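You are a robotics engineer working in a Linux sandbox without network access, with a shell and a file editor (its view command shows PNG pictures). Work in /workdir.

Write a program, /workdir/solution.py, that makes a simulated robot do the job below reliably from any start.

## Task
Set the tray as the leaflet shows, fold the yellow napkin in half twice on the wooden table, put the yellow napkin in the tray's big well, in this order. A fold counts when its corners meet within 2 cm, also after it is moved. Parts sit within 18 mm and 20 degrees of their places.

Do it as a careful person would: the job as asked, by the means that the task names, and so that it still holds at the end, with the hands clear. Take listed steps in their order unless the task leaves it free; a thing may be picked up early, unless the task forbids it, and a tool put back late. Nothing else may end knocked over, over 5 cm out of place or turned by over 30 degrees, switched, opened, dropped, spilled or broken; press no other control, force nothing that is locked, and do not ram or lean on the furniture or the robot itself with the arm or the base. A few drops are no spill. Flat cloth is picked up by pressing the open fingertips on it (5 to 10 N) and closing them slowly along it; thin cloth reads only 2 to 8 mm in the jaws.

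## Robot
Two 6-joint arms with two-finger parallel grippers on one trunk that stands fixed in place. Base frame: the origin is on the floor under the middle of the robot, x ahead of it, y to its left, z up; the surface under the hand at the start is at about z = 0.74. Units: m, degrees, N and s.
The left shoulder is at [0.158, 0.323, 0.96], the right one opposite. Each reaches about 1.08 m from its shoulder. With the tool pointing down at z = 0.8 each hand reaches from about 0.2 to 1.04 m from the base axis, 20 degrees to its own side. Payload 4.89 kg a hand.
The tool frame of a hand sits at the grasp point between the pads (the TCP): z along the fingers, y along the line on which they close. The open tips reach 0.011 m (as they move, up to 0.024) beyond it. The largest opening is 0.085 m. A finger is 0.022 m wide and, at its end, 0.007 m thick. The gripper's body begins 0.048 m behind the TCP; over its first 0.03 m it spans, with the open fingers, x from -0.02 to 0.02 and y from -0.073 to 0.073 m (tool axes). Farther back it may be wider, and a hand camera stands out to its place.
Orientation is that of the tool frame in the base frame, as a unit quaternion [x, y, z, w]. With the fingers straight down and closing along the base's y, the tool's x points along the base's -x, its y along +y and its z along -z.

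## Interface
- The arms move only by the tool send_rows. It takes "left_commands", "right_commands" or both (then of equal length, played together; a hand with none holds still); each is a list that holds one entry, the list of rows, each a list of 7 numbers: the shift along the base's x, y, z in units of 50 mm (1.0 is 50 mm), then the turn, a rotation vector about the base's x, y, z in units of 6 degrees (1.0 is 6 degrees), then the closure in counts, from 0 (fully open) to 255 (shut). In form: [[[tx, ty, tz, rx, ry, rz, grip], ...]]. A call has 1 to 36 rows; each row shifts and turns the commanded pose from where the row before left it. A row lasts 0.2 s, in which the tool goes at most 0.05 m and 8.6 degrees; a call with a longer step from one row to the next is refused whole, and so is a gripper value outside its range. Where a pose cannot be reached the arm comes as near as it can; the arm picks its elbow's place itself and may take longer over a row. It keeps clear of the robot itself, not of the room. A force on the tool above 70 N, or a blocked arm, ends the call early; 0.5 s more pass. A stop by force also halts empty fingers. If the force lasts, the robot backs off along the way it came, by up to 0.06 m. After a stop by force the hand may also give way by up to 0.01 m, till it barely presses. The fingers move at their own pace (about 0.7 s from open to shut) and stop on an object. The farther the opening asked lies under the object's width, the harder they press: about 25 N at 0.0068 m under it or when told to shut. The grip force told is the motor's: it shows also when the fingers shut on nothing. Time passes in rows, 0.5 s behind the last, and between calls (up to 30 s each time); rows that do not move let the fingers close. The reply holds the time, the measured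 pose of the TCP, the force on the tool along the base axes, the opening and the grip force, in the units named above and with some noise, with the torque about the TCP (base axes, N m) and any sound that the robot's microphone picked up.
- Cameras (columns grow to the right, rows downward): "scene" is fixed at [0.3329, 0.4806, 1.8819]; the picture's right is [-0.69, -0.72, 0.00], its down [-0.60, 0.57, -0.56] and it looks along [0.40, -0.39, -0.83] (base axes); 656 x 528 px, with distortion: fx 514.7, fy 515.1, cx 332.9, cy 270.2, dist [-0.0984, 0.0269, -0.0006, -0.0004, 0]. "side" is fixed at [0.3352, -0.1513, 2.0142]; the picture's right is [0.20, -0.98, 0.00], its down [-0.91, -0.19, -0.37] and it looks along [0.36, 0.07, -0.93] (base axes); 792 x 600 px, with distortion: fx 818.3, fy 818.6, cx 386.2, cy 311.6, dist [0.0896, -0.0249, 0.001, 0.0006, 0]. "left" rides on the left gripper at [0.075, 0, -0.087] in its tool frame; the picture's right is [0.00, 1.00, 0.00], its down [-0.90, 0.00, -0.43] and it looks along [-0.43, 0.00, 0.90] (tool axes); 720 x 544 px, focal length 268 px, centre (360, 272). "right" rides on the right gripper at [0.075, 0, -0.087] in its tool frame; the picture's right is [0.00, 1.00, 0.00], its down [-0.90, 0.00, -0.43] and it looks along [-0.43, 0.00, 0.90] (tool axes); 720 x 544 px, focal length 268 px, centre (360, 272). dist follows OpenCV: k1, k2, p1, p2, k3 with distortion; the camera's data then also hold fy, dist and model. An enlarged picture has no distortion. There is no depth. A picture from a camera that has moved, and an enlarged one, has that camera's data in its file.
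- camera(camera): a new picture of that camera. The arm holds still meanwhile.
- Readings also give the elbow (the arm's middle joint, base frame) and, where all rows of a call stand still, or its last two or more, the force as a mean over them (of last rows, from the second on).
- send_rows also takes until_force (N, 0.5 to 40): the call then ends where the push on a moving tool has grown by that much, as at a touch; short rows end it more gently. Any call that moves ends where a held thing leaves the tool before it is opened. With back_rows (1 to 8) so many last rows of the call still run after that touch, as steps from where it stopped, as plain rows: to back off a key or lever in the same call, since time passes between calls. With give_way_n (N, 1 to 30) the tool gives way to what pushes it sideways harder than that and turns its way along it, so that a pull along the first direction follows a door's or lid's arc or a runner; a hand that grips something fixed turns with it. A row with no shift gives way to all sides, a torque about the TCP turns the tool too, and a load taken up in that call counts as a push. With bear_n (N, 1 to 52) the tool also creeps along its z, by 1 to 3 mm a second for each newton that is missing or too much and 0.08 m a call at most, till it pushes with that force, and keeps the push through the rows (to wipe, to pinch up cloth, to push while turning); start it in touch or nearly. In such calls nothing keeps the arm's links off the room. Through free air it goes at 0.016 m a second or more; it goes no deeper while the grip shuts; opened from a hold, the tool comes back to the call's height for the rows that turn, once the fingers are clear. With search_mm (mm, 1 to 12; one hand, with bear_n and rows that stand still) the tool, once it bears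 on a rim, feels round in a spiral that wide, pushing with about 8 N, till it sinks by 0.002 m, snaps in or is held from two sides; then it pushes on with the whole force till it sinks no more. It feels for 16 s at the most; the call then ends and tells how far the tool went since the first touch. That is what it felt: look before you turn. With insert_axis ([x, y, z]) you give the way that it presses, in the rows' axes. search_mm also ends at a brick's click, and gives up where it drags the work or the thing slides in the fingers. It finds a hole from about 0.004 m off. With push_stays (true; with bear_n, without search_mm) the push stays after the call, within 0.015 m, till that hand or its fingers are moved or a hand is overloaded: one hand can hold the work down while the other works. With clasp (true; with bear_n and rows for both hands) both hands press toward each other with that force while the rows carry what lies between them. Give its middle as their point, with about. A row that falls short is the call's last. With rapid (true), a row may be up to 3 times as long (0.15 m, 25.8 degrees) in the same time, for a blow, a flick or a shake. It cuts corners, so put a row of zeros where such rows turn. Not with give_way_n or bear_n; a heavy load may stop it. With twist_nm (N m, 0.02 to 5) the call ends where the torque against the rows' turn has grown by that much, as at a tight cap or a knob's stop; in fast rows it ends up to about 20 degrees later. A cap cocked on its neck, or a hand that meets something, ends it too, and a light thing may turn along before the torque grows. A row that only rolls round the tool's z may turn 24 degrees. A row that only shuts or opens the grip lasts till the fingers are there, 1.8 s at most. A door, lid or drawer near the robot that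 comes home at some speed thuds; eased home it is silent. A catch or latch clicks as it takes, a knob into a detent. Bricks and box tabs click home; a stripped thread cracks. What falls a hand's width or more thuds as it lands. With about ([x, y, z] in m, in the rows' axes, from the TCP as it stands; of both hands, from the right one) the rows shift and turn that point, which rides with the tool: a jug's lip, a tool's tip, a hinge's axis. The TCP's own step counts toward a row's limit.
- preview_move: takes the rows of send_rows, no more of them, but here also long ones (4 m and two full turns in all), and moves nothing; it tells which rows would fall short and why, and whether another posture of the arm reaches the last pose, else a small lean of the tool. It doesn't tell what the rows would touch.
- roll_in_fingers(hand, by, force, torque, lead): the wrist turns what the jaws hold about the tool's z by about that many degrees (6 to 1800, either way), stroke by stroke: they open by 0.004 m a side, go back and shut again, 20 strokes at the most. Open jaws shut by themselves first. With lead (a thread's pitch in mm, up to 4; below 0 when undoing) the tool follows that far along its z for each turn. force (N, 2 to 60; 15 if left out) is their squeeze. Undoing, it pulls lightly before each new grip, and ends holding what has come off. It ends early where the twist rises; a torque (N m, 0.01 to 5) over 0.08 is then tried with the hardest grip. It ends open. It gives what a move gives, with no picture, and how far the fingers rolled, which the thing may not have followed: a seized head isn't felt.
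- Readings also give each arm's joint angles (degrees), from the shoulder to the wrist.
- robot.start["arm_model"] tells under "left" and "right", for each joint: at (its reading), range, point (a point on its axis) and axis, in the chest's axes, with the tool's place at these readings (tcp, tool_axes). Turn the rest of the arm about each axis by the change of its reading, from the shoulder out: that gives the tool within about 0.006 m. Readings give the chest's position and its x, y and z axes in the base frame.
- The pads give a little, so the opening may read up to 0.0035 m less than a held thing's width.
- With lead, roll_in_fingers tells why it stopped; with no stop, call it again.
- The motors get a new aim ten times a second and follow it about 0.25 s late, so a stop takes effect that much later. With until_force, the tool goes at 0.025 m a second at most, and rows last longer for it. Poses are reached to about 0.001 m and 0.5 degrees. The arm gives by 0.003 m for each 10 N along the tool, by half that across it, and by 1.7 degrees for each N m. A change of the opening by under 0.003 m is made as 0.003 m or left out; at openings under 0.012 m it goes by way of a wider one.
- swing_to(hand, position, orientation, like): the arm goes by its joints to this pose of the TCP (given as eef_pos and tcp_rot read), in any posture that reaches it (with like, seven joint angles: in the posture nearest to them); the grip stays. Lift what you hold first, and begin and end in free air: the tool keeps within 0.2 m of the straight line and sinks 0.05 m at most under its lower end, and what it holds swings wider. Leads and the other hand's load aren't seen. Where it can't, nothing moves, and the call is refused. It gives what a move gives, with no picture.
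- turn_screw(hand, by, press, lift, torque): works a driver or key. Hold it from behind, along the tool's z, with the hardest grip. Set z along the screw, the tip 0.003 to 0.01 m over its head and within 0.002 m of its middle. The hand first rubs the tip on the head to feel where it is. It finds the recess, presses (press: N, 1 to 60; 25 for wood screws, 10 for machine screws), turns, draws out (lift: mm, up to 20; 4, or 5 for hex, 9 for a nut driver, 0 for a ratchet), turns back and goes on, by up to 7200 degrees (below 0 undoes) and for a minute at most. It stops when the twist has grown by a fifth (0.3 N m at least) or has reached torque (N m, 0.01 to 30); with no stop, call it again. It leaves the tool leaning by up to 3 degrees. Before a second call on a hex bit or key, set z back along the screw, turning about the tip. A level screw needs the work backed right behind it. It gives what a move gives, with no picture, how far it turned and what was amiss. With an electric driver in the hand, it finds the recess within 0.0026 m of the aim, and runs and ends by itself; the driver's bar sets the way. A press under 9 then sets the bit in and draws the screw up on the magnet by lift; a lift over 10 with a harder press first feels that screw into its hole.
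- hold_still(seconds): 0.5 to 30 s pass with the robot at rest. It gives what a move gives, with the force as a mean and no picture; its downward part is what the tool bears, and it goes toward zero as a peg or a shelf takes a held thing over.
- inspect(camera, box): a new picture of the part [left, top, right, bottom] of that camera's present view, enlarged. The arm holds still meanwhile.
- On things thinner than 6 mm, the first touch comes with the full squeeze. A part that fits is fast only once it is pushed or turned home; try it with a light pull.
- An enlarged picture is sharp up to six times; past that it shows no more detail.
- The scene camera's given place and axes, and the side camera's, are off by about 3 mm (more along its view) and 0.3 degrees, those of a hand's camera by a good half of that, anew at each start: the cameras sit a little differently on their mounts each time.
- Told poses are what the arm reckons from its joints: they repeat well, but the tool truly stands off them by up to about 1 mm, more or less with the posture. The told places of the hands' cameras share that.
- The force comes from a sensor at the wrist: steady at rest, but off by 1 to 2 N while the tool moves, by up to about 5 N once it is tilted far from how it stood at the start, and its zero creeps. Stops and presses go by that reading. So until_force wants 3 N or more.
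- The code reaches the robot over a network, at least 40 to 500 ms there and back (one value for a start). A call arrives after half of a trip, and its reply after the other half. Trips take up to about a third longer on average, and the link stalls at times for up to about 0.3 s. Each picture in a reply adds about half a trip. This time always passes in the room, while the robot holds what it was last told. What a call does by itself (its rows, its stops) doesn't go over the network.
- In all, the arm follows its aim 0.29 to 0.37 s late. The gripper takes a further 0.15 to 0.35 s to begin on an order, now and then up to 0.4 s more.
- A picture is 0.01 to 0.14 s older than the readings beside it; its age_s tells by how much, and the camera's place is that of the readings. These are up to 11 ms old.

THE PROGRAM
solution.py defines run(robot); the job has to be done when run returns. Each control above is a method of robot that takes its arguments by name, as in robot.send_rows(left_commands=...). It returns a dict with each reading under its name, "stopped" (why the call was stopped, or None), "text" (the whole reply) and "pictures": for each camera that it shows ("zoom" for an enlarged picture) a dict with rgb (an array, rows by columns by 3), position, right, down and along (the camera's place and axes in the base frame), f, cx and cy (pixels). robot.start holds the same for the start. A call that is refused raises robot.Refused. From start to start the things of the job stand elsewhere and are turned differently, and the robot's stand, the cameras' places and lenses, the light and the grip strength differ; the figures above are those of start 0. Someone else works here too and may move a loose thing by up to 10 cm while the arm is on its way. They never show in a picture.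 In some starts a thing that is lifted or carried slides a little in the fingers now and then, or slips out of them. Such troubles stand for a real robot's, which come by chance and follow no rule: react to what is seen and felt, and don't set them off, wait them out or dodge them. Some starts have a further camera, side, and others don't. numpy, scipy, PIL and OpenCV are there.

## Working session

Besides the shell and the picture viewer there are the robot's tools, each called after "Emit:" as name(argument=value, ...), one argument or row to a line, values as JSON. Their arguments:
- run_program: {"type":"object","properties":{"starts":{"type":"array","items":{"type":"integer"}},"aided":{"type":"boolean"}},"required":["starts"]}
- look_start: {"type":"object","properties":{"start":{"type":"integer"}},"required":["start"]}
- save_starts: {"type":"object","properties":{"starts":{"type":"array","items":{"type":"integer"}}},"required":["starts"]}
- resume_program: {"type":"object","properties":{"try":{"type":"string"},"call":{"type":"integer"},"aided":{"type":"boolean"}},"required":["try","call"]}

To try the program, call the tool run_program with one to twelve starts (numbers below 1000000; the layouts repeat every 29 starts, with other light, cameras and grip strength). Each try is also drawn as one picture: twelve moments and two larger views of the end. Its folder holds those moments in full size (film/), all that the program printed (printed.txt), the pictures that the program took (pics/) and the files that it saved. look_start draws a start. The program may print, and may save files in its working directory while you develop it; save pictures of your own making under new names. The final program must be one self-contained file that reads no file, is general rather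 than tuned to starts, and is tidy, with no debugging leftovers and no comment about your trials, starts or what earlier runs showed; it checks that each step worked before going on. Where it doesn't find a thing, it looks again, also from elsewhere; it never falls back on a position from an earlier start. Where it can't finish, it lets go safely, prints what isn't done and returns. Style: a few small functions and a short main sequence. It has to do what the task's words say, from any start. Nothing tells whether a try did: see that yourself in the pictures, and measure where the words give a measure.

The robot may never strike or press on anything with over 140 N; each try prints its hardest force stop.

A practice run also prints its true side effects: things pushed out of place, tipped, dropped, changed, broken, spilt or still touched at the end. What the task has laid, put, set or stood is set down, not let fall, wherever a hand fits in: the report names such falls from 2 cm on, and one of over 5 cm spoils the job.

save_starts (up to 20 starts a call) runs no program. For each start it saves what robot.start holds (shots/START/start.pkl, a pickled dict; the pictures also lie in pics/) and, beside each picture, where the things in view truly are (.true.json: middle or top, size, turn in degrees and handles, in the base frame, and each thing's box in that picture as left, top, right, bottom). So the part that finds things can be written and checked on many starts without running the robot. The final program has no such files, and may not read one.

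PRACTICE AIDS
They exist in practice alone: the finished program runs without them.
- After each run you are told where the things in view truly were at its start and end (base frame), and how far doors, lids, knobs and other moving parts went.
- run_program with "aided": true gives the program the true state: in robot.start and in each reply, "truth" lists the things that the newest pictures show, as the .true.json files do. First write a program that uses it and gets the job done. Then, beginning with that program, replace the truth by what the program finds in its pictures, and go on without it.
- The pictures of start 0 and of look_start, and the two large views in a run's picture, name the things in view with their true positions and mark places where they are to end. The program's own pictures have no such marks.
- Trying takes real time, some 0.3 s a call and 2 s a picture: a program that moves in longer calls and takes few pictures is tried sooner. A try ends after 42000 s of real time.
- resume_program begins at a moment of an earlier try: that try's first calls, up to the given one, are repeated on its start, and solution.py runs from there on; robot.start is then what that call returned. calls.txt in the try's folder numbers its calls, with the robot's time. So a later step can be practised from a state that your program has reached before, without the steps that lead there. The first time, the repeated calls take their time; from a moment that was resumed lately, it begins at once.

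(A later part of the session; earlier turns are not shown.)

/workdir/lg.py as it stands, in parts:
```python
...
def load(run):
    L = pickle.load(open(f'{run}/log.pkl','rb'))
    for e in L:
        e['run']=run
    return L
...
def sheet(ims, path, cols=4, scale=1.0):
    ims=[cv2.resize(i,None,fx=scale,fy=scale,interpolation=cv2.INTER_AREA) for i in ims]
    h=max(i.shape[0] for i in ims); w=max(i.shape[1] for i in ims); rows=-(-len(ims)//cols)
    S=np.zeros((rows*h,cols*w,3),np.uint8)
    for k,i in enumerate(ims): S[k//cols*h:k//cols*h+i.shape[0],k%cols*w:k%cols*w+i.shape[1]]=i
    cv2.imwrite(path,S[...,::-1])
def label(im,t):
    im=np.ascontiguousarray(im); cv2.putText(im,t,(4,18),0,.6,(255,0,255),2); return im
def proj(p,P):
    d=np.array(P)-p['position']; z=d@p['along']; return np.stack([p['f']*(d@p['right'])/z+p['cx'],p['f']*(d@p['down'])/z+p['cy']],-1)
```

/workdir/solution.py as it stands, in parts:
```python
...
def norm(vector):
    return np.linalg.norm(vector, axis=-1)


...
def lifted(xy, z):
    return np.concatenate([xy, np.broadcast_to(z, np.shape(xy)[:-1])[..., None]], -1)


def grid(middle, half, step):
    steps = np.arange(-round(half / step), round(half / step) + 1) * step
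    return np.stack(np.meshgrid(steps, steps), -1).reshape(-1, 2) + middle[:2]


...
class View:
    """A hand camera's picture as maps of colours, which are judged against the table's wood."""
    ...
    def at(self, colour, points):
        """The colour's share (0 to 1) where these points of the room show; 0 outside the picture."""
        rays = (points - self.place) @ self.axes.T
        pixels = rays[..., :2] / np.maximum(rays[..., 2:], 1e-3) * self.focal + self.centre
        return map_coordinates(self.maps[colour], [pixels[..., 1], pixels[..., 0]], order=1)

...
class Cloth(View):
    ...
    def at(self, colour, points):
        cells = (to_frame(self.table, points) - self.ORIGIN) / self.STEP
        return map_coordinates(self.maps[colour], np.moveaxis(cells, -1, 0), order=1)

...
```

```bash
cd /workdir && sed -n 945,1360p solution.py
```

```text
class Cloth(View):
    """A view redrawn as a map of the table top, in which the napkin's checks are joined to one patch."""
    STEP, ORIGIN = 0.002, np.array([-0.06, -0.585])

    def __init__(self, room, view):
        def disc(size):
            return cv2.getStructuringElement(cv2.MORPH_ELLIPSE, (size, size))

        self.place, self.focal, self.table = view.place, view.focal, room.table
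        cells = np.moveaxis(np.mgrid[:320, :586], 0, -1) * self.STEP + self.ORIGIN
        points = lifted(from_frame(room.table, cells), TABLE_Z + 0.002)
        free = (cells[..., 0] > 0.003) & (room.from_leaflet(points.reshape(-1, 3)).reshape(cells.shape[:2]) > 0.005)
        seen = view.at("seen", points)
        checks, tinted, pale = (np.uint8((view.at(colour, points) * seen > 0.5) & free) for colour in ("checks", "cloth", "pale"))
        checks = cv2.morphologyEx(checks, cv2.MORPH_OPEN, disc(3))
        # A pale streak longer than a check is wood in a cool light; round it, that tone does not count as cloth.
        streaks = cv2.dilate(cv2.erode(tinted & pale, np.ones((2, 13))), np.ones((81, 81)))
        patch = np.uint8(tinted > (pale & streaks)) & cv2.dilate(checks, disc(29)) | checks
        patch = cv2.morphologyEx(cv2.medianBlur(patch, 3), cv2.MORPH_OPEN, np.ones((3, 3)))
        patch = cv2.morphologyEx(patch, cv2.MORPH_CLOSE, disc(19))
        self.maps = {"seen": seen, "cloth": np.float32(patch)}
        rims = cv2.findContours(cv2.morphologyEx(patch, cv2.MORPH_OPEN, disc(7)), cv2.RETR_EXTERNAL, cv2.CHAIN_APPROX_NONE)[0]
        rim = max(rims, key=cv2.contourArea, default=np.zeros((0, 1, 2), int))
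        self.rim = points[rim[:, 0, 1], rim[:, 0, 0], :2]

    def at(self, colour, points):
        cells = (to_frame(self.table, points) - self.ORIGIN) / self.STEP
        return map_coordinates(self.maps[colour], np.moveaxis(cells, -1, 0), order=1)

    def widened(self, margin):
        return self.rim + margin * (self.rim - self.rim.mean(0)) / norm(self.rim - self.rim.mean(0))[:, None]

    def lies_still(self, later):
        """Whether the napkin's rim fits a later view here about as well as anywhere near."""
        shifts = grid(np.zeros(2), 0.1, 0.01)
        inner, outer = (self.widened(margin)[::4] + shifts[:, None] for margin in (-0.01, 0.01))
        seen = later.at("seen", inner) * later.at("seen", outer)
        fits = ((later.at("cloth", inner) - later.at("cloth", outer)) * seen).sum(1) / (seen.sum(1) + 10)
        return fits[norm(shifts) < 0.012].max() > max(0.2, fits.max() - 0.15)

    def corners(self):
        """The right-angled corners with their scores; the cloth lies between a corner's yaw and its left."""
        places = np.concatenate([lifted(self.rim[::2], yaw) for yaw in range(0, 360, 10)])
        scores, found = CORNER.score([self], places, TABLE_Z, CORNER.blur), []
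        while scores.max() > 0.5:
            found.append(CORNER.refine([self], places[scores.argmax()]))
            scores[norm(places[:, :2] - places[scores.argmax(), :2]) < 0.04] = 0
        return [(place, score) for place, score in found if score > CORNER.good]


def look_at_napkin(room, height):
    """A view that shows the whole napkin."""
    for aim in (room.napkin, *(from_frame(room.table, spot) for spot in ((0.15, 0.1), (0.15, 0.4), (0.15, -0.25)))):
        for _ in range(4):
            cloth = Cloth(room, room.look(aim, height, yaw=room.table[2]))
            if len(cloth.rim) < 130:
                break
            low, high = np.percentile(to_frame(room.table, cloth.rim), [0, 100], axis=0)
            room.napkin = from_frame(room.table, (low + high) / 2)
            if (cloth.at("seen", cloth.widened(0.012)) < 0.5).sum() < 3:
                return cloth
            height = min(height + 0.08, 0.44)
            aim = room.napkin - max(0.0, (high[0] - low[0]) / 2 - 0.3 * height) * unit(room.table[2])
    raise Trouble("the napkin was not found")


def packet(rim, yaw):
    """The box round a folded napkin: its place, turned about like yaw, and its size ahead and to the left."""
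    turn = cv2.minAreaRect(rim.astype(np.float32))[2]
    frame = np.array([0.0, 0.0, yaw + wrap(turn - yaw, 90)])
    low, high = np.percentile(to_frame(frame, rim), [2, 98], axis=0)
    return np.array([*from_frame(frame, (low + high) / 2), frame[2]]), high - low


def near_edge(views, edge, length, reach):
    """The true place and length of the napkin's edge that lies about here; None if a corner of it does not show."""
    ends = []
    for view, side in zip(views, SIDES.values()):
        points = grid(from_frame(edge, [0, side * length / 2]), reach, 0.004)
        place, score = CORNER.find([view], points, yaws=edge[2] - 45 - 45 * side + np.arange(-20, 21, 10))
        if score < CORNER.good:
            return None
        ends.append(place[:2])
    turn = wrap(bearing(ends[1] - ends[0]) + 90 - edge[2])
    if abs(turn) < 12 and abs(norm(ends[1] - ends[0]) - length) < 0.025:
        return np.array([*np.mean(ends, 0), edge[2] + turn]), norm(ends[1] - ends[0])
    return None


def lies_flat(views, edge, length):
    """Whether both sides of the napkin run straight back from the corners of this edge."""
    def fit(view, side):
        inner, outer = (from_frame(edge, [[ahead, side * (length / 2 + out)] for ahead in np.linspace(0.01, 0.12, 23)])
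                        for out in (-0.009, 0.009))
        return np.mean(view.at("cloth", inner) - view.at("cloth", outer))

    return min(map(fit, views, SIDES.values())) > 0.7


def fingertips(arms, hand, place, point):
    """The pose with the shut fingertips on the table at this point of a place, leaning as far as the arm needs it."""
    xy = from_frame(place, point)
    for lean in range(0, 37, 2):
        pose = tip_pose(xy, TABLE_Z, place[2], lean * unit(arms.outward(hand, xy)), 0.0)
        if arms.reaches(hand, pose):
            break
    return pose


def drag(arms, presses, places):
    """Draws the pressing fingertips along as the frame of their points goes through the places."""
    places = np.concatenate([np.linspace(a, b, 7)[1:] for a, b in zip(places, places[1:])])
    ways = {hand: [fingertips(arms, hand, place, point) for place in places] for hand, point in presses.items()}
    arms.move({hand: [shifted(pose, arms.pose(hand)[2] - way[0][2]) for pose in way] for hand, way in ways.items()}, 0.07, bear_n=5)


def slide(room, cloth, presses, places):
    """Presses on the cloth at points given in a frame of its own, and takes that frame through the places."""
    arms = room.arms
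    poses = {hand: fingertips(arms, hand, places[0], point) for hand, point in presses.items()}
    approach(room, {hand: shifted(pose, 0.08) for hand, pose in poses.items()}, 0.0)
    if not all(cloth.lies_still(Cloth(room, arms.view(hand))) for hand in poses):
        raise Trouble("the napkin has moved")
    arms.go({hand: [shifted(pose, 0.016)] for hand, pose in poses.items()}, 0.12)
    for hand, pose in poses.items():
        arms.move({hand: [shifted(pose, -0.005)]}, 0.02, until_force=4)
    drag(arms, presses, places)
    room.napkin = from_frame(places[-1], to_frame(places[0], room.napkin))


def overhang(room, bench, cloth, presses, places, length, reach):
    """Slides an edge of the napkin up to the table's, measures it and draws it this far over; returns the bench there and its length."""
    arms, short = room.arms, moved(bench, 0.025)
    slide(room, cloth, presses, [*places, short])
    eyes = [min(presses, key=lambda hand: norm(presses[hand] - np.array([0, side * length / 2]))) for side in SIDES.values()]
    views = {hand: Cloth(room, arms.view(hand)) for hand in sorted(set(eyes))}
    found = near_edge([views[hand] for hand in eyes], short, length, 0.03)
    if not found and norm(places[0][:2] - short[:2]) > 0.03:
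        raise Trouble("the napkin's edge did not come along straight")
    edge, length = found or (short, length)
    bench = moved(bench, 0, to_frame(bench, edge)[1])
    drag(arms, {hand: to_frame(edge, from_frame(short, point)) for hand, point in presses.items()}, [edge, moved(bench, -reach)])
    arms.rise(presses)
    return bench, length


def approach(room, poses, opening):
    """Brings one hand, or both in turn, to these poses."""
    order = sorted(poses, key=lambda hand: norm(room.arms.pose(hand)[:3] - poses[hand][:3]))
    room.make_way(order[0])
    for hand in order:
        room.travel(hand, poses[hand], opening)


def elbow_room(room, hand, points, reach):
    """How far these points lie inside the part of the table where the hand can work."""
    ahead, left = to_frame(room.table, points).T
    return np.min([reach - norm(points - room.arms.base[hand][:2]), ahead - 0.015, 0.56 - ahead, 0.56 - left,
                   room.from_leaflet(lifted(points, TABLE_Z)) - 0.04, to_frame(room.tray, points)[:, 1] - 0.14], 0)


def slide_plan(room, rim, found):
    """The hand, corner and goal of the slide that spreads the napkin and brings two of its corners into reach."""
    plans = []
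    for (corner, score), hand in product(found, HANDS):
        start, tail = corner[:2] + 0.03 * unit(corner[2] + 45), rim[norm(rim - corner[:2]).argmax()]
        goals = room.spots(0.015, 0.03)
        goals = goals[norm(goals - tail) > max(1.36 * SIDE, norm(start - tail) + 0.01)]
        half = (goals - tail) / norm(goals - tail)[:, None] * SIDE / np.sqrt(2)
        square = [goals - 0.865 * half + side for side in (half, half @ [[0, 1], [-1, 0]], -half, half @ [[0, -1], [1, 0]])]
        pairs = [np.min([elbow_room(room, "left", left, 0.93), elbow_room(room, "right", right, 0.925),
                         (left - right) @ unit(room.table[2] + 90) - 0.12], 0) for left, right in zip(square, square[1:] + square[:1])]
        track = np.min([elbow_room(room, hand, start + share * (goals - start), 0.99) for share in np.linspace(0, 1, 6)], 0)
        worth = np.minimum(np.max(pairs, 0), 0.04) + 0.3 * score - 0.1 * norm(goals - start) + np.minimum(track, 0.01)
        worth[(track < -0.005) | (to_frame(room.table, goals - half)[:, 0] < 0.17)] = -np.inf
        if len(goals):
            plans.append((worth.max(), hand, start, goals[worth.argmax()]))
    worth, *plan = max(plans, key=lambda plan: plan[0], default=[-np.inf])
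    if worth == -np.inf:
        raise Trouble("no corner of the napkin can be pulled")
    return plan


def end_presses(length):
    return {hand: (0.034, side * (length / 2 - 0.027)) for hand, side in SIDES.items()}


def free_edge(room, found):
    """The middle, looking into the cloth, and the length of a whole edge that lies straight and in reach; else None."""
    edges = []
    for (left, first), (right, second) in product(found, found):
        along, length = bearing(right[:2] - left[:2]), norm(right[:2] - left[:2])
        edge = np.array([*(left[:2] + right[:2]) / 2, room.table[2] + wrap(along + 90 - room.table[2])])
        if (min(first, second) > 0.8 and -0.025 < length - SIDE < 0.016 and abs(edge[2] - room.table[2]) < 75
                and max(abs(wrap(left[2] - along)), abs(wrap(right[2] - 90 - along))) < 14
                and all(elbow_room(room, hand, from_frame(edge, [point]), 1.0) > -0.01 for hand, point in end_presses(length).items())):
            edges.append((first + second - 5 * abs(length - SIDE), edge, length))
    return max(edges, key=lambda edge: edge[0])[1:] if edges else None


def felt_edge(room, edge):
    """The seen edge of the table, moved to where a fingertip gently meets it."""
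    arms, hand = room.arms, room.nearer_hand(edge[:2])
    pose = tip_pose(from_frame(edge, [-0.028, 0]), TABLE_Z - 0.016, edge[2], (0, 0), 0.0)
    approach(room, {hand: shifted(pose, HOVER)}, 0.0)
    arms.go({hand: [shifted(pose, 0.03)]}, 0.1)
    if arms.move({hand: [pose]}, 0.025, until_force=4):
        raise Trouble("the table's edge is not where it was seen")
    if arms.move({hand: [shifted(pose, 0, 0.028 * unit(edge[2]))]}, 0.006, until_force=3):
        edge = moved(edge, to_frame(edge, arms.pose(hand))[0] + 0.011)
    arms.go({hand: [pose, shifted(pose, HOVER)]}, 0.1)
    return edge


def workplace(room):
    """The point of the table's near edge at which neither arm is cramped or overstretched."""
    def awkward(place):
        near = [norm(from_frame(place, [-0.26, 0.14 * side]) - room.arms.base[hand][:2]) for hand, side in SIDES.items()]
        far = [norm(from_frame(place, [0.2, 0.06 * side]) - room.arms.base[hand][:2]) for hand, side in SIDES.items()]
        return max(far) - 2 * min(*near, 0.43)

    place = min((moved(room.table, 0, left) for left in np.arange(0.02, 0.3, 0.01)), key=awkward)
    for height in (0.22, 0.3):
        edge, score = EDGE.refine([room.look(from_frame(place, [0.06, 0]), height, yaw=place[2])], place)
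        if score > EDGE.good:
            return felt_edge(room, moved(edge, 0, to_frame(edge, place)[1]))
    raise Trouble("the table's edge was not found")


@dataclass
class Hold:
    """A hand's hold on the napkin's near edge: how far to the left, and how far its fingers point inward."""
    hand: str
    left: float
    splay: float

    def pose(self, frame, ahead, height, lean, width=0.0):
        """The pose that leans ahead and has the inner edge of the lower fingertip at this point of the frame."""
        side = SIDES[self.hand]
        turn = Rotation.from_euler("xyz", [-self.splay * side, -lean, frame[2]], degrees=True) * rotation([0, 0, 0, -90 * side, 0, 0])
        tip = turn.apply([0, -side * width / 2, tip_length(width)])
        return pose_of([*from_frame(frame, [ahead, self.left]), TABLE_Z + height] - tip, turn)


def draw(arms, holds, frame, way, speed, width=0.0, **options):
    """Takes the holds along a way of (ahead, height, least lean), leaning farther where an arm needs it."""
    def pose(hold, ahead, height, least):
        poses = [hold.pose(frame, ahead, height, lean, width) for lean in range(least, max(least, 60) + 1, 5)]
        return next((pose for pose in poses if arms.reaches(hold.hand, pose)), poses[-1])

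    stopped = arms.move({hold.hand: [pose(hold, *point) for point in way] for hold in holds}, speed, width, **options)
    if stopped:
        raise Trouble(stopped)


def scoop(room, bench, holds):
    """Lifts the overhanging edge on the lower fingers and closes on it."""
    arms, width, lean = room.arms, 0.056, 74
    approach(room, {hold.hand: hold.pose(bench, -0.02, 0.1, 0, width) for hold in holds}, width)
    gap = 0.002 + 0.011 * np.sin(np.radians(holds[0].splay))
    draw(arms, holds, bench, [(-0.06, 0.04, lean), (-0.045, -0.032, lean), (-0.015, -0.032, lean)], 0.12, width)
    draw(arms, holds, bench, [(-gap, -0.032, lean), (-gap, -0.022, lean), (-gap - 0.002, -0.012, lean), (-gap - 0.002, 0.001, lean)],
         0.025, width, until_force=12)
    steps = np.linspace(width, 0, 9)
    arms.send({hold.hand: [((hold.pose(bench, 0, 0, lean, b) - hold.pose(bench, 0, 0, lean, a))[:3], np.zeros(3), max(0.0, b - 0.012))
                           for a, b in zip(steps, [*steps[1:], 0.0])] for hold in holds})
    if not all(0.0007 < arms.width(hold.hand) < 0.012 for hold in holds):
        raise Trouble("the napkin's edge was not caught")


def lay_down(arms, holds, frame, ahead, height, lean):
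    """Sets the held edge down, lifts the upper fingers and draws the lower ones out from under it."""
    draw(arms, holds, frame, [(ahead + 0.04, height + 0.025, lean), (ahead + 0.01, height + 0.003, lean), (ahead, height, lean)], 0.08)
    draw(arms, holds, frame, [(ahead, height, lean)] * 3, 0.1, 0.02)
    draw(arms, holds, frame, [(ahead - 0.035, height, lean)], 0.05, 0.02)
    draw(arms, holds, frame, [(ahead - 0.05, height + 0.03, lean), (ahead - 0.05, 0.13, 0)], 0.15, 0.02)


def lay_out(room, bench, holds, length, shake):
    """Lets the held napkin hang and lays its lower half on the table; returns that half's edge, and whether it lies flat."""
    arms = room.arms
    draw(arms, holds, bench, [(0.08, 0.2, 20), (0.05, 0.32, 10), (0.012, 0.32, 10)], 0.15)
    if shake:
        draw(arms, holds, bench, [(0.05, 0.34, 10), (0.095, 0.34, 10)] * 4 + [(0.05, 0.34, 10)] + [(0.012, 0.32, 10)] * 8, 0.24)
    draw(arms, holds, bench, [(0.047, 0.285, 10), (0.112, 0.255, 15), (0.187, 0.2, 20),
                              (0.217, 0.13, 25), (0.212, 0.08, 25), (0.162, 0.06, 25)], 0.12)
    views = [Cloth(room, arms.view(hand)) for hand in SIDES]
    found = near_edge(views, moved(bench, 0.04), length, 0.04)
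    return found or (moved(bench, 0.03), length), bool(found) and lies_flat(views, *found)


def fold(room, bench, length):
    """Takes the overhanging edge, stretches it, lays the napkin out and sets the held corners on the other two."""
    arms, doubled = room.arms, length < 0.7 * SIDE
    holds = [Hold(hand, side * (length / 2 - INSET), 12 if doubled else 0) for hand, side in SIDES.items()]
    scoop(room, bench, holds)
    draw(arms, holds, bench, [(0.01, 0.04, 70)], 0.15)
    if not doubled:
        length = max(length, SIDE - 0.003)
        holds = [Hold(hand, side * (length / 2 - INSET), 0) for hand, side in SIDES.items()]
    for attempt in range(5):
        (edge, lower), flat = lay_out(room, bench, holds, length, shake=attempt > 0)
        if flat and (doubled or attempt > 1 or lower > SIDE - 0.008):
            break
    if doubled:
        edge = moved(edge, 0, (length - lower) / 2)
    lay_down(arms, holds, edge, OVERHANG - 0.002, 0.016 if doubled else 0.011, 55)
    room.napkin = from_frame(edge, [SIDE / 4, 0])


def halve(room, bench, cloth):
    """Folds the napkin once; while no edge of it lies free, spreads it by a corner instead."""
    found = cloth.corners()
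    free = free_edge(room, found)
    if free:
        edge, length = free
        fold(room, *overhang(room, bench, cloth, end_presses(length), [edge], length, OVERHANG))
    else:
        hand, start, goal = slide_plan(room, cloth.rim, found)
        slide(room, cloth, {hand: (0, 0)}, lifted(np.array([start, goal]), room.arms.outward(hand, start)))
        room.arms.rise([hand])
        room.napkin = goal + 0.2 * unit(bearing(cloth.rim.mean(0) - goal))


def quarter(room, bench, cloth):
    """Turns the halved napkin's left end toward the table's edge and folds it again."""
    place, size = packet(cloth.rim, bench[2])
    if size[0] > size[1]:
        place, size = place + [0, 0, 90], size[::-1]
    pivot = from_frame(bench, [0.025 + size[1] / 2, 0])
    middles = [place, *(np.array([*pivot, yaw]) for yaw in np.linspace(place[2], bench[2] + 90, 7)[:-1])]
    ends = [moved(middle, 0, size[1] / 2, -90) for middle in middles]
    fold(room, *overhang(room, bench, cloth, {"left": (0.045, 0), "right": (size[1] - 0.055, 0)}, ends, size[0], OVERHANG))


def lay_in_well(room, bench, cloth):
    """Lifts the folded napkin by its four corners and lays it out along the diagonal of the big well."""
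    arms, (place, size) = room.arms, packet(cloth.rim, bench[2])
    follow_tray(room, room.look(room.tray[:2], 0.36, "right"))
    bench, length = overhang(room, bench, cloth, {"right": (0.05, 0)}, [moved(place, -size[0] / 2)], size[1], 0.024)
    hold = Hold("right", 0.026 - length / 2, 20)
    scoop(room, bench, [hold])
    draw(arms, [hold], bench, [(0.01, 0.04, 70), (0.05, 0.12, 40)], 0.12)
    hold.splay -= 45
    draw(arms, [hold], bench, [(0.08, 0.23, 0)], 0.12)
    hold.left, well = 0.01, moved(room.tray, WELL, 0, -45)
    draw(arms, [hold], well, [(0.1, 0.23, 0)], 0.15)
    draw(arms, [hold], well, [(0.11, 0.18, 0), (0.07, 0.137, 15)], 0.1)
    lay_down(arms, [hold], well, -0.072, 0.02, 40)
    room.napkin = well[:2]


def draw_in(room, cloth, brink, folded):
    """Slides a napkin that hangs over the table's edge at these points back onto the table."""
    low, high = np.percentile(to_frame(room.table, brink)[:, 1], [0, 100])
    place, presses = moved(room.table, 0, (low + high) / 2), end_presses(high - low)
    if high - low < 0.25:
        middle, size = packet(cloth.rim, room.table[2])
        place = moved(middle, size[0] / 2 - 0.05) if folded else moved(place, 0.035)
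        presses = {room.nearer_hand(place[:2]): (0, 0)}
    slide(room, cloth, presses, [place, moved(place, 0.055)])
    room.arms.rise(presses)


def folds_in(room, rim):
    """How often the napkin is folded in half, by its shape."""
    size = packet(rim, room.tray[2])[1]
    if cv2.contourArea(rim.astype(np.float32)) < 0.86 * size.prod() or abs(min(size) - SIDE / 2) > 0.025:
        return 0
    return 2 if abs(max(size) - SIDE / 2) < 0.03 else int(abs(max(size) - SIDE) < 0.03)


def fold_and_lay(room):
    """Folds the napkin twice and lays it in the well, looking after each step at what is left to do."""
    bench, tried = workplace(room), 0
    for _ in range(24):
        cloth = look_at_napkin(room, 0.24 if tried > 1 else 0.34)
        folds, brink = folds_in(room, cloth.rim), cloth.rim[to_frame(room.table, cloth.rim)[:, 0] < 0.005]
        if tried > 2 and room.ground(room.napkin) > TABLE_Z:
            if folds == 2 and norm(room.napkin - from_frame(room.tray, [WELL, 0])) < 0.035:
                return
            raise Trouble("the napkin does not lie neatly in the well")
        folds = folds if folds <= tried else 0
        try:
            if len(brink) > 10:
                draw_in(room, cloth, brink, tried > 1)
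            else:
                tried = max(tried, folds + 1)
                (halve, quarter, lay_in_well)[folds](room, bench, cloth)
        except Trouble as trouble:
            print("Trying again:", trouble)
            room.let_go()
    raise Trouble("the napkin could not be " + ("folded", "folded a second time", "laid in the well")[folds])


# ---------------------------------------------------------------- the job

def run(robot):
    room = Room(robot)
    steps = [("find the things", Room.survey),
             ("set the tray", set_tray),
             ("fold the napkin twice and put it in the big well", fold_and_lay),
             ("see that the tray is still set", set_tray)]
    for done, (_, step) in enumerate(steps):
        try:
            step(room)
        except (Trouble, robot.Refused) as trouble:
            room.let_go()
            print(f"Stopped, as {trouble}. Not done:", "; ".join(text for text, _ in steps[done:]))
            return
    print("The tray is set and the folded napkin lies in its big well.")
```

```bash
cd /workdir && cat lg.py | head -60; for d in runs/055_* runs/056_*; do echo $d $(ls $d/pics | grep png | tail -7 | tr '\n' ' '); done; cat runs/056_start1035/pics/410_right.json
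```

```text
import pickle, cv2, numpy as np, glob
def load(run):
    L = pickle.load(open(f'{run}/log.pkl','rb'))
    for e in L:
        e['run']=run
    return L
def pic(e):
    p = dict(e['pic']); p['rgb'] = cv2.imdecode(p['rgb'], 1); return p
def tru(e, name):
    for t in e['truth'] or []:
        if t['name']==name or (name=='napkin' and 'napkin' in t['name']): return t
def sheet(ims, path, cols=4, scale=1.0):
    ims=[cv2.resize(i,None,fx=scale,fy=scale,interpolation=cv2.INTER_AREA) for i in ims]
    h=max(i.shape[0] for i in ims); w=max(i.shape[1] for i in ims); rows=-(-len(ims)//cols)
    S=np.zeros((rows*h,cols*w,3),np.uint8)
    for k,i in enumerate(ims): S[k//cols*h:k//cols*h+i.shape[0],k%cols*w:k%cols*w+i.shape[1]]=i
    cv2.imwrite(path,S[...,::-1])
def label(im,t):
    im=np.ascontiguousarray(im); cv2.putText(im,t,(4,18),0,.6,(255,0,255),2); return im
def proj(p,P):
    d=np.array(P)-p['position']; z=d@p['along']; return np.stack([p['f']*(d@p['right'])/z+p['cx'],p['f']*(d@p['down'])/z+p['cy']],-1)
runs/055_start1025 322_right.png 329_left.png 333_right.png 335_right.png 339_right.png 356_right.png 358_right.png
runs/055_start1030 305_right.png 312_left.png 316_right.png 318_right.png 322_right.png 339_right.png 341_right.png
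runs/055_start1037 360_right.png 367_left.png 371_right.png 373_right.png 377_right.png 394_right.png 396_right.png
runs/055_start1055 326_right.png 334_left.png 337_right.png 339_right.png 343_right.png 360_right.png 362_right.png
runs/055_start1057 286_right.png 294_left.png 297_right.png 299_right.png 303_right.png 321_right.png 323_right.png
runs/056_start1017 296_right.png 304_left.png 307_right.png 309_right.png 313_right.png 330_right.png 333_right.png
runs/056_start1020 398_right.png 406_left.png 409_right.png 411_right.png 415_right.png 432_right.png 434_right.png
runs/056_start1029 267_right.png 275_left.png 278_right.png 280_right.png 284_right.png 302_right.png 304_right.png
runs/056_start1035 393_right.png 400_left.png 403_right.png 406_right.png 410_right.png 427_right.png 429_right.png
runs/056_start1038 307_right.png 315_left.png 318_right.png 320_right.png 325_right.png 342_right.png 344_right.png
{"position": [0.5991, 0.0268, 0.8513], "right": [-0.0004, 1.0, 0.0035], "down": [0.8993, -0.0012, 0.4373], "along": [0.4373, 0.0033, -0.8993], "f": 267.7, "cx": 360.0, "cy": 272.0, "age_s": 0.04}
```

```bash
cd /workdir && cat > top.py <<'E'
"""top views (1 px = 0.6 mm) of the folded napkin before the lift and in the well: python top.py 'glob'"""
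import sys,glob,json,cv2,numpy as np
from lg import *
import solution as S
def top(f,z,c=None):
    p=json.load(open(f[:-4]+'.json')); p={k:np.array(v) if isinstance(v,list) else v for k,v in p.items()}
    rgb=cv2.imread(f)[...,::-1].copy(); p['rgb']=rgb
    if c is None:
        v=S.View(p); g=S.grid(p['position'][:2]+[0.03,0],0.2,0.003); m=v.at('checks',S.lifted(g,z))>0.5
        g=g[m]; c=np.median(g,0); g=g[S.norm(g-c)<0.13]; c=(g.min(0)+g.max(0))/2
    a=(np.arange(340)-170)*0.0006
    X,Y=np.meshgrid(c[0]-a,c[1]-a,indexing='ij')
    uv=proj(p,np.stack([X,Y,np.full_like(X,z)],-1)).astype(np.float32)
    im=cv2.remap(rgb,uv[...,0],uv[...,1],cv2.INTER_CUBIC)
    cv2.line(im,(5,330),(5+33,330),(255,0,0),2)
    return im,c
A=[];B=[]
for d in sorted(sum((glob.glob(g) for g in sys.argv[1:]),[])):
    fs=sorted(glob.glob(d+'/pics/*.png'))
    i,c=top(fs[-3],0.745); A.append(label(i,d[-4:]+' table'))
    i,c=top(fs[-2],0.75); B.append(label(i,d[-4:]+' well'))
ims=[]
for k in range(0,len(A),5):
    pad=[np.zeros_like(A[0])]*(5-len(A[k:k+5])); ims+=A[k:k+5]+pad+B[k:k+5]+pad
sheet(ims,'pics/a.png',5,1)
E
python top.py 'runs/055_*' 'runs/056_*'
```

```text
(no output)
```

View /workdir/pics/a.png

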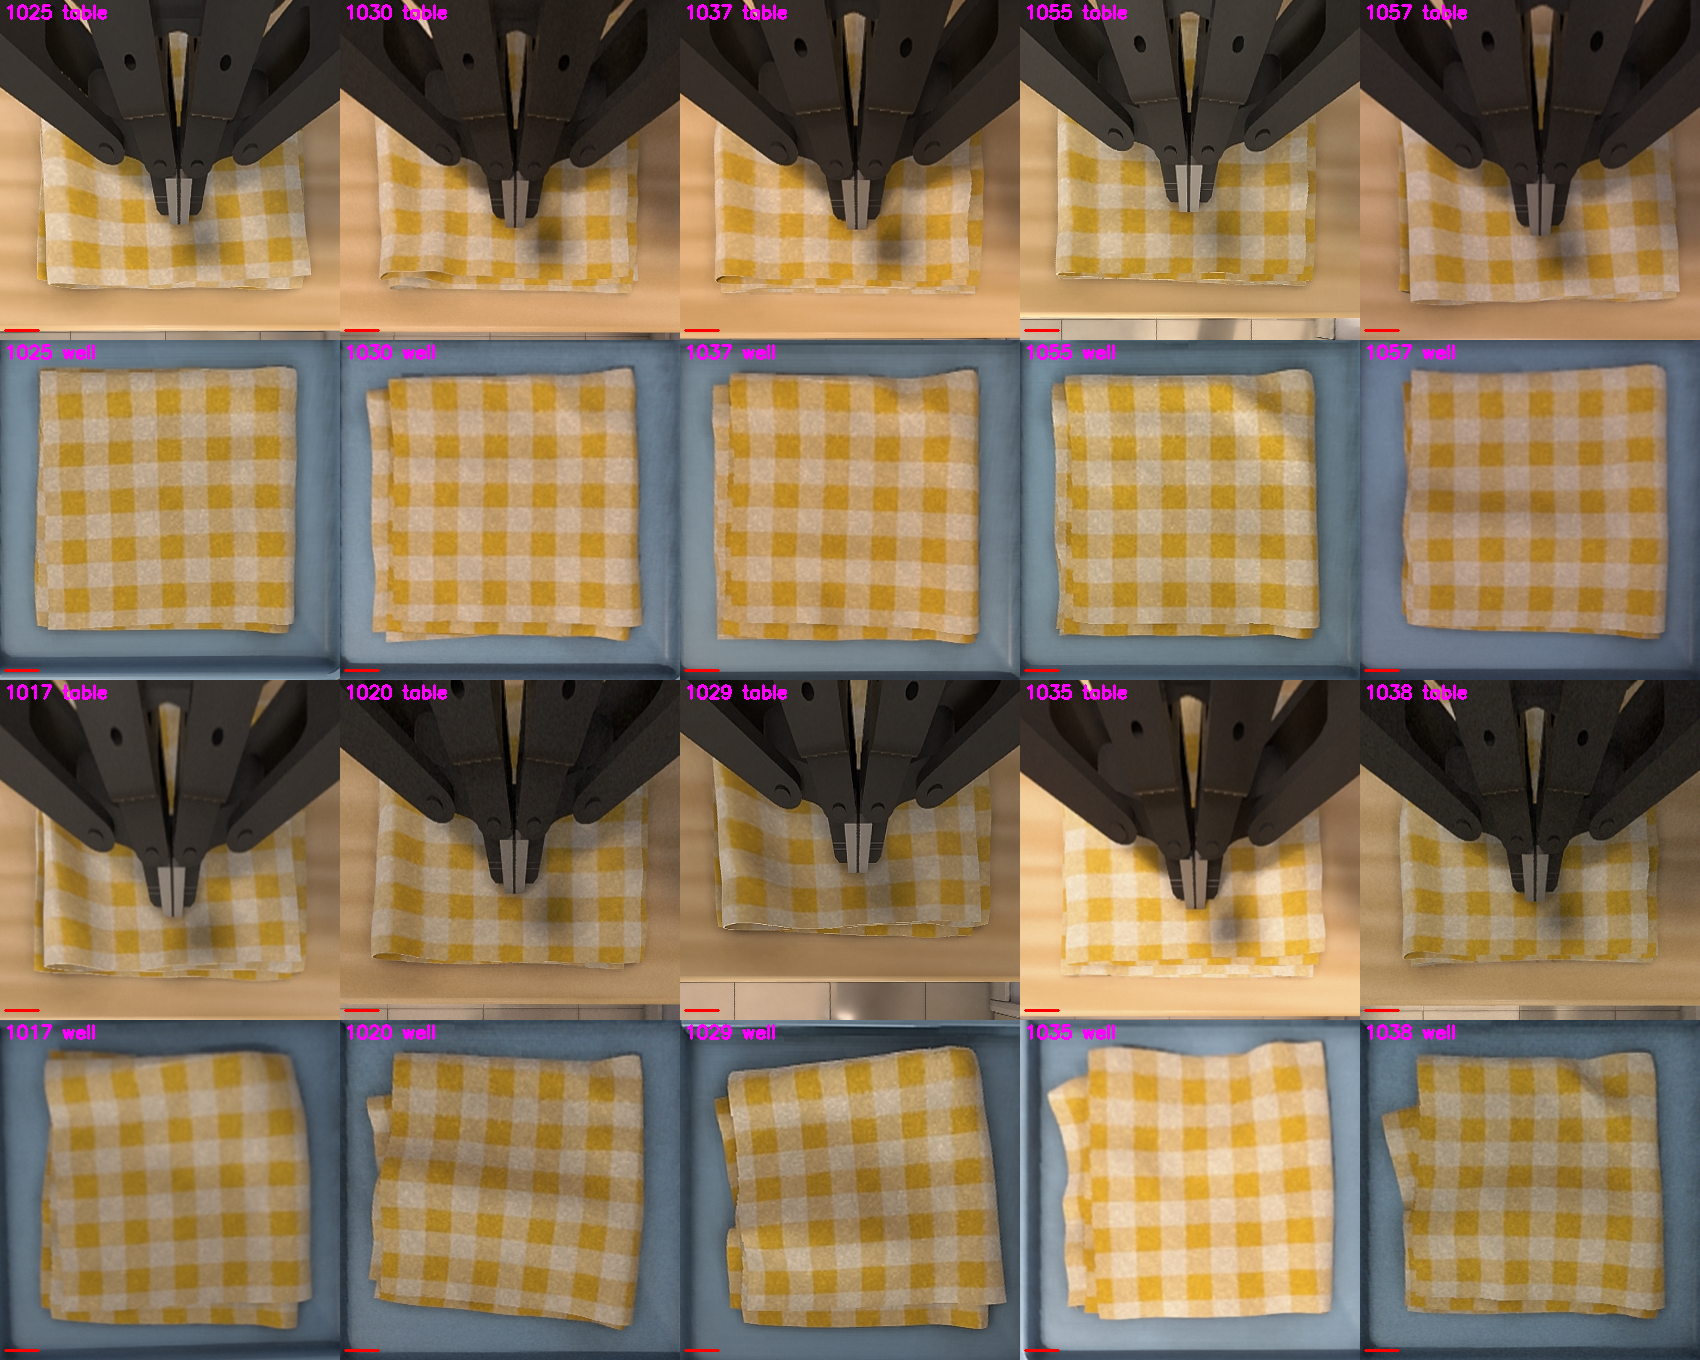

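```bash
cd /workdir && ls && cat mk.sh && ls dev 2>/dev/null; ls runs | tr '\n' ' '; grep -l "def lay_in_well\|def to_well\|def put_in" -r --include=*.py . | head -80 | xargs -I{} sh -c 'echo {} $(sed -n "/def lay_in_well/,/^def [a-z]/p" {} | md5sum | cut -c1-6)' | sort -k2 | awk '!s[$2]++'
```

```text
cc.py
cc2.py
cc3.pkl
cc3.py
cc4.py
cc5.py
cc6.py
cc7.py
ce.pkl
ce.py
ce_old.pkl
cm.py
cmap.py
cv.py
cv2_.py
data.py
dev
dm.py
dm2.py
edit1.py
ev.py
ev2.py
ev3.py
ev4.py
ev5.py
ev6.py
ev7.py
ev8.py
fd.py
fe.py
final_041.py
final_048.py
final_051.py
final_055.py
fl.py
geo.py
ik.py
ik2.py
last.py
lay.py
lg.py
mk.sh
mont.py
nt.sh
oa.py
oc.py
ol.py
ov.py
pics
pl.py
pp.py
pv.py
rp.py
runs
sh.py
shots
so.py
so2.py
solution.py
sq.py
src
src_032
src_037
src_041
src_048
src_051
src_055
start0
top.py
tr.py
tv.py
#!/bin/sh
# ./mk.sh [dev files]: traced build;  ./mk.sh final: the plain program
cd /workdir
if [ "$1" = final ]; then cat src/*.py > solution.py; else cat src/*.py $(for m in "$@"; do echo dev/$m.py; done) dev/wrap.py > solution.py; fi
python -c "import solution"
cl.py
core.py
e1.py
e10.py
e11.py
e2.py
e3.py
e4.py
e5.py
e6.py
e7.py
e8.py
e9.py
lib0.py
lib4.py
lib5.py
m1.py
m10.py
m11.py
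m12.py
m13.py
m2.py
m3.py
m4.py
m5.py
m6.py
m7.py
m8.py
m9.py
napkin_026.py
napkin_sweep.py
rest11.py
vis.py
wrap.py
002_start0 003_start0 004_start0 004_start3 005_start3 006_start0 007_start0 008_start0 009_start0 010_start0 011_start0 012_start1 012_start11 012_start12 012_start14 012_start18 012_start2 012_start4 012_start5 012_start6 012_start7 012_start8 012_start9 013_start7 014_start11 014_start13 014_start15 014_start16 014_start17 014_start18 014_start19 014_start3 014_start8 014_start9 015_start0 016_start11 016_start13 016_start15 016_start16 016_start17 016_start18 016_start19 016_start3 016_start8 016_start9 017_start13 018_start13 019_start13 020_start13 021_start13 022_start13 023_start13 024_start13 025_start13 026_start0 026_start1 026_start11 026_start12 026_start16 026_start18 026_start2 026_start3 026_start4 026_start5 026_start6 026_start9 027_start0 027_start1 027_start12 027_start18 027_start3 027_start4 027_start6 027_start9 028_start9 029_start9 030_start9 031_start9 032_start0 032_start18 032_start2 032_start3 032_start5 032_start6 032_start7 032_start8 033_start18 033_start4 034_start18 035_start18 036_start18 037_start10 037_start11 037_start14 037_start15 037_start17 037_start7 038_start7 039_start7 040_start7 041_start13 041_start14 041_start16 041_start17 041_start19 041_start2 042_start20 042_start21 042_start22 042_start23 042_start24 043_start20 044_start20 045_start24 046_start24 047_start20 048_start25 048_start26 048_start27 048_start28 048_start310 051_start28 051_start310 052_start1016 052_start1019 052_start1023 052_start1027 052_start1039 053_start1022 053_start1024 053_start1026 053_start1028 053_start1033 054_start1026 055_start1025 055_start1030 055_start1037 055_start1055 055_start1057 056_start1017 056_start1020 056_start1029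 056_start1035 056_start1038 ./dev/napkin_026.py 05f24d
./final_041.py 1949e4
./runs/027_start0/solution.py 2d4a94
./runs/017_start13/solution.py 39604b
./dev/napkin_sweep.py 397142
./runs/028_start9/solution.py 41fde8
./final_048.py 5c61b7
./runs/032_start18/solution.py d1922d
./runs/021_start13/solution.py d53749
```

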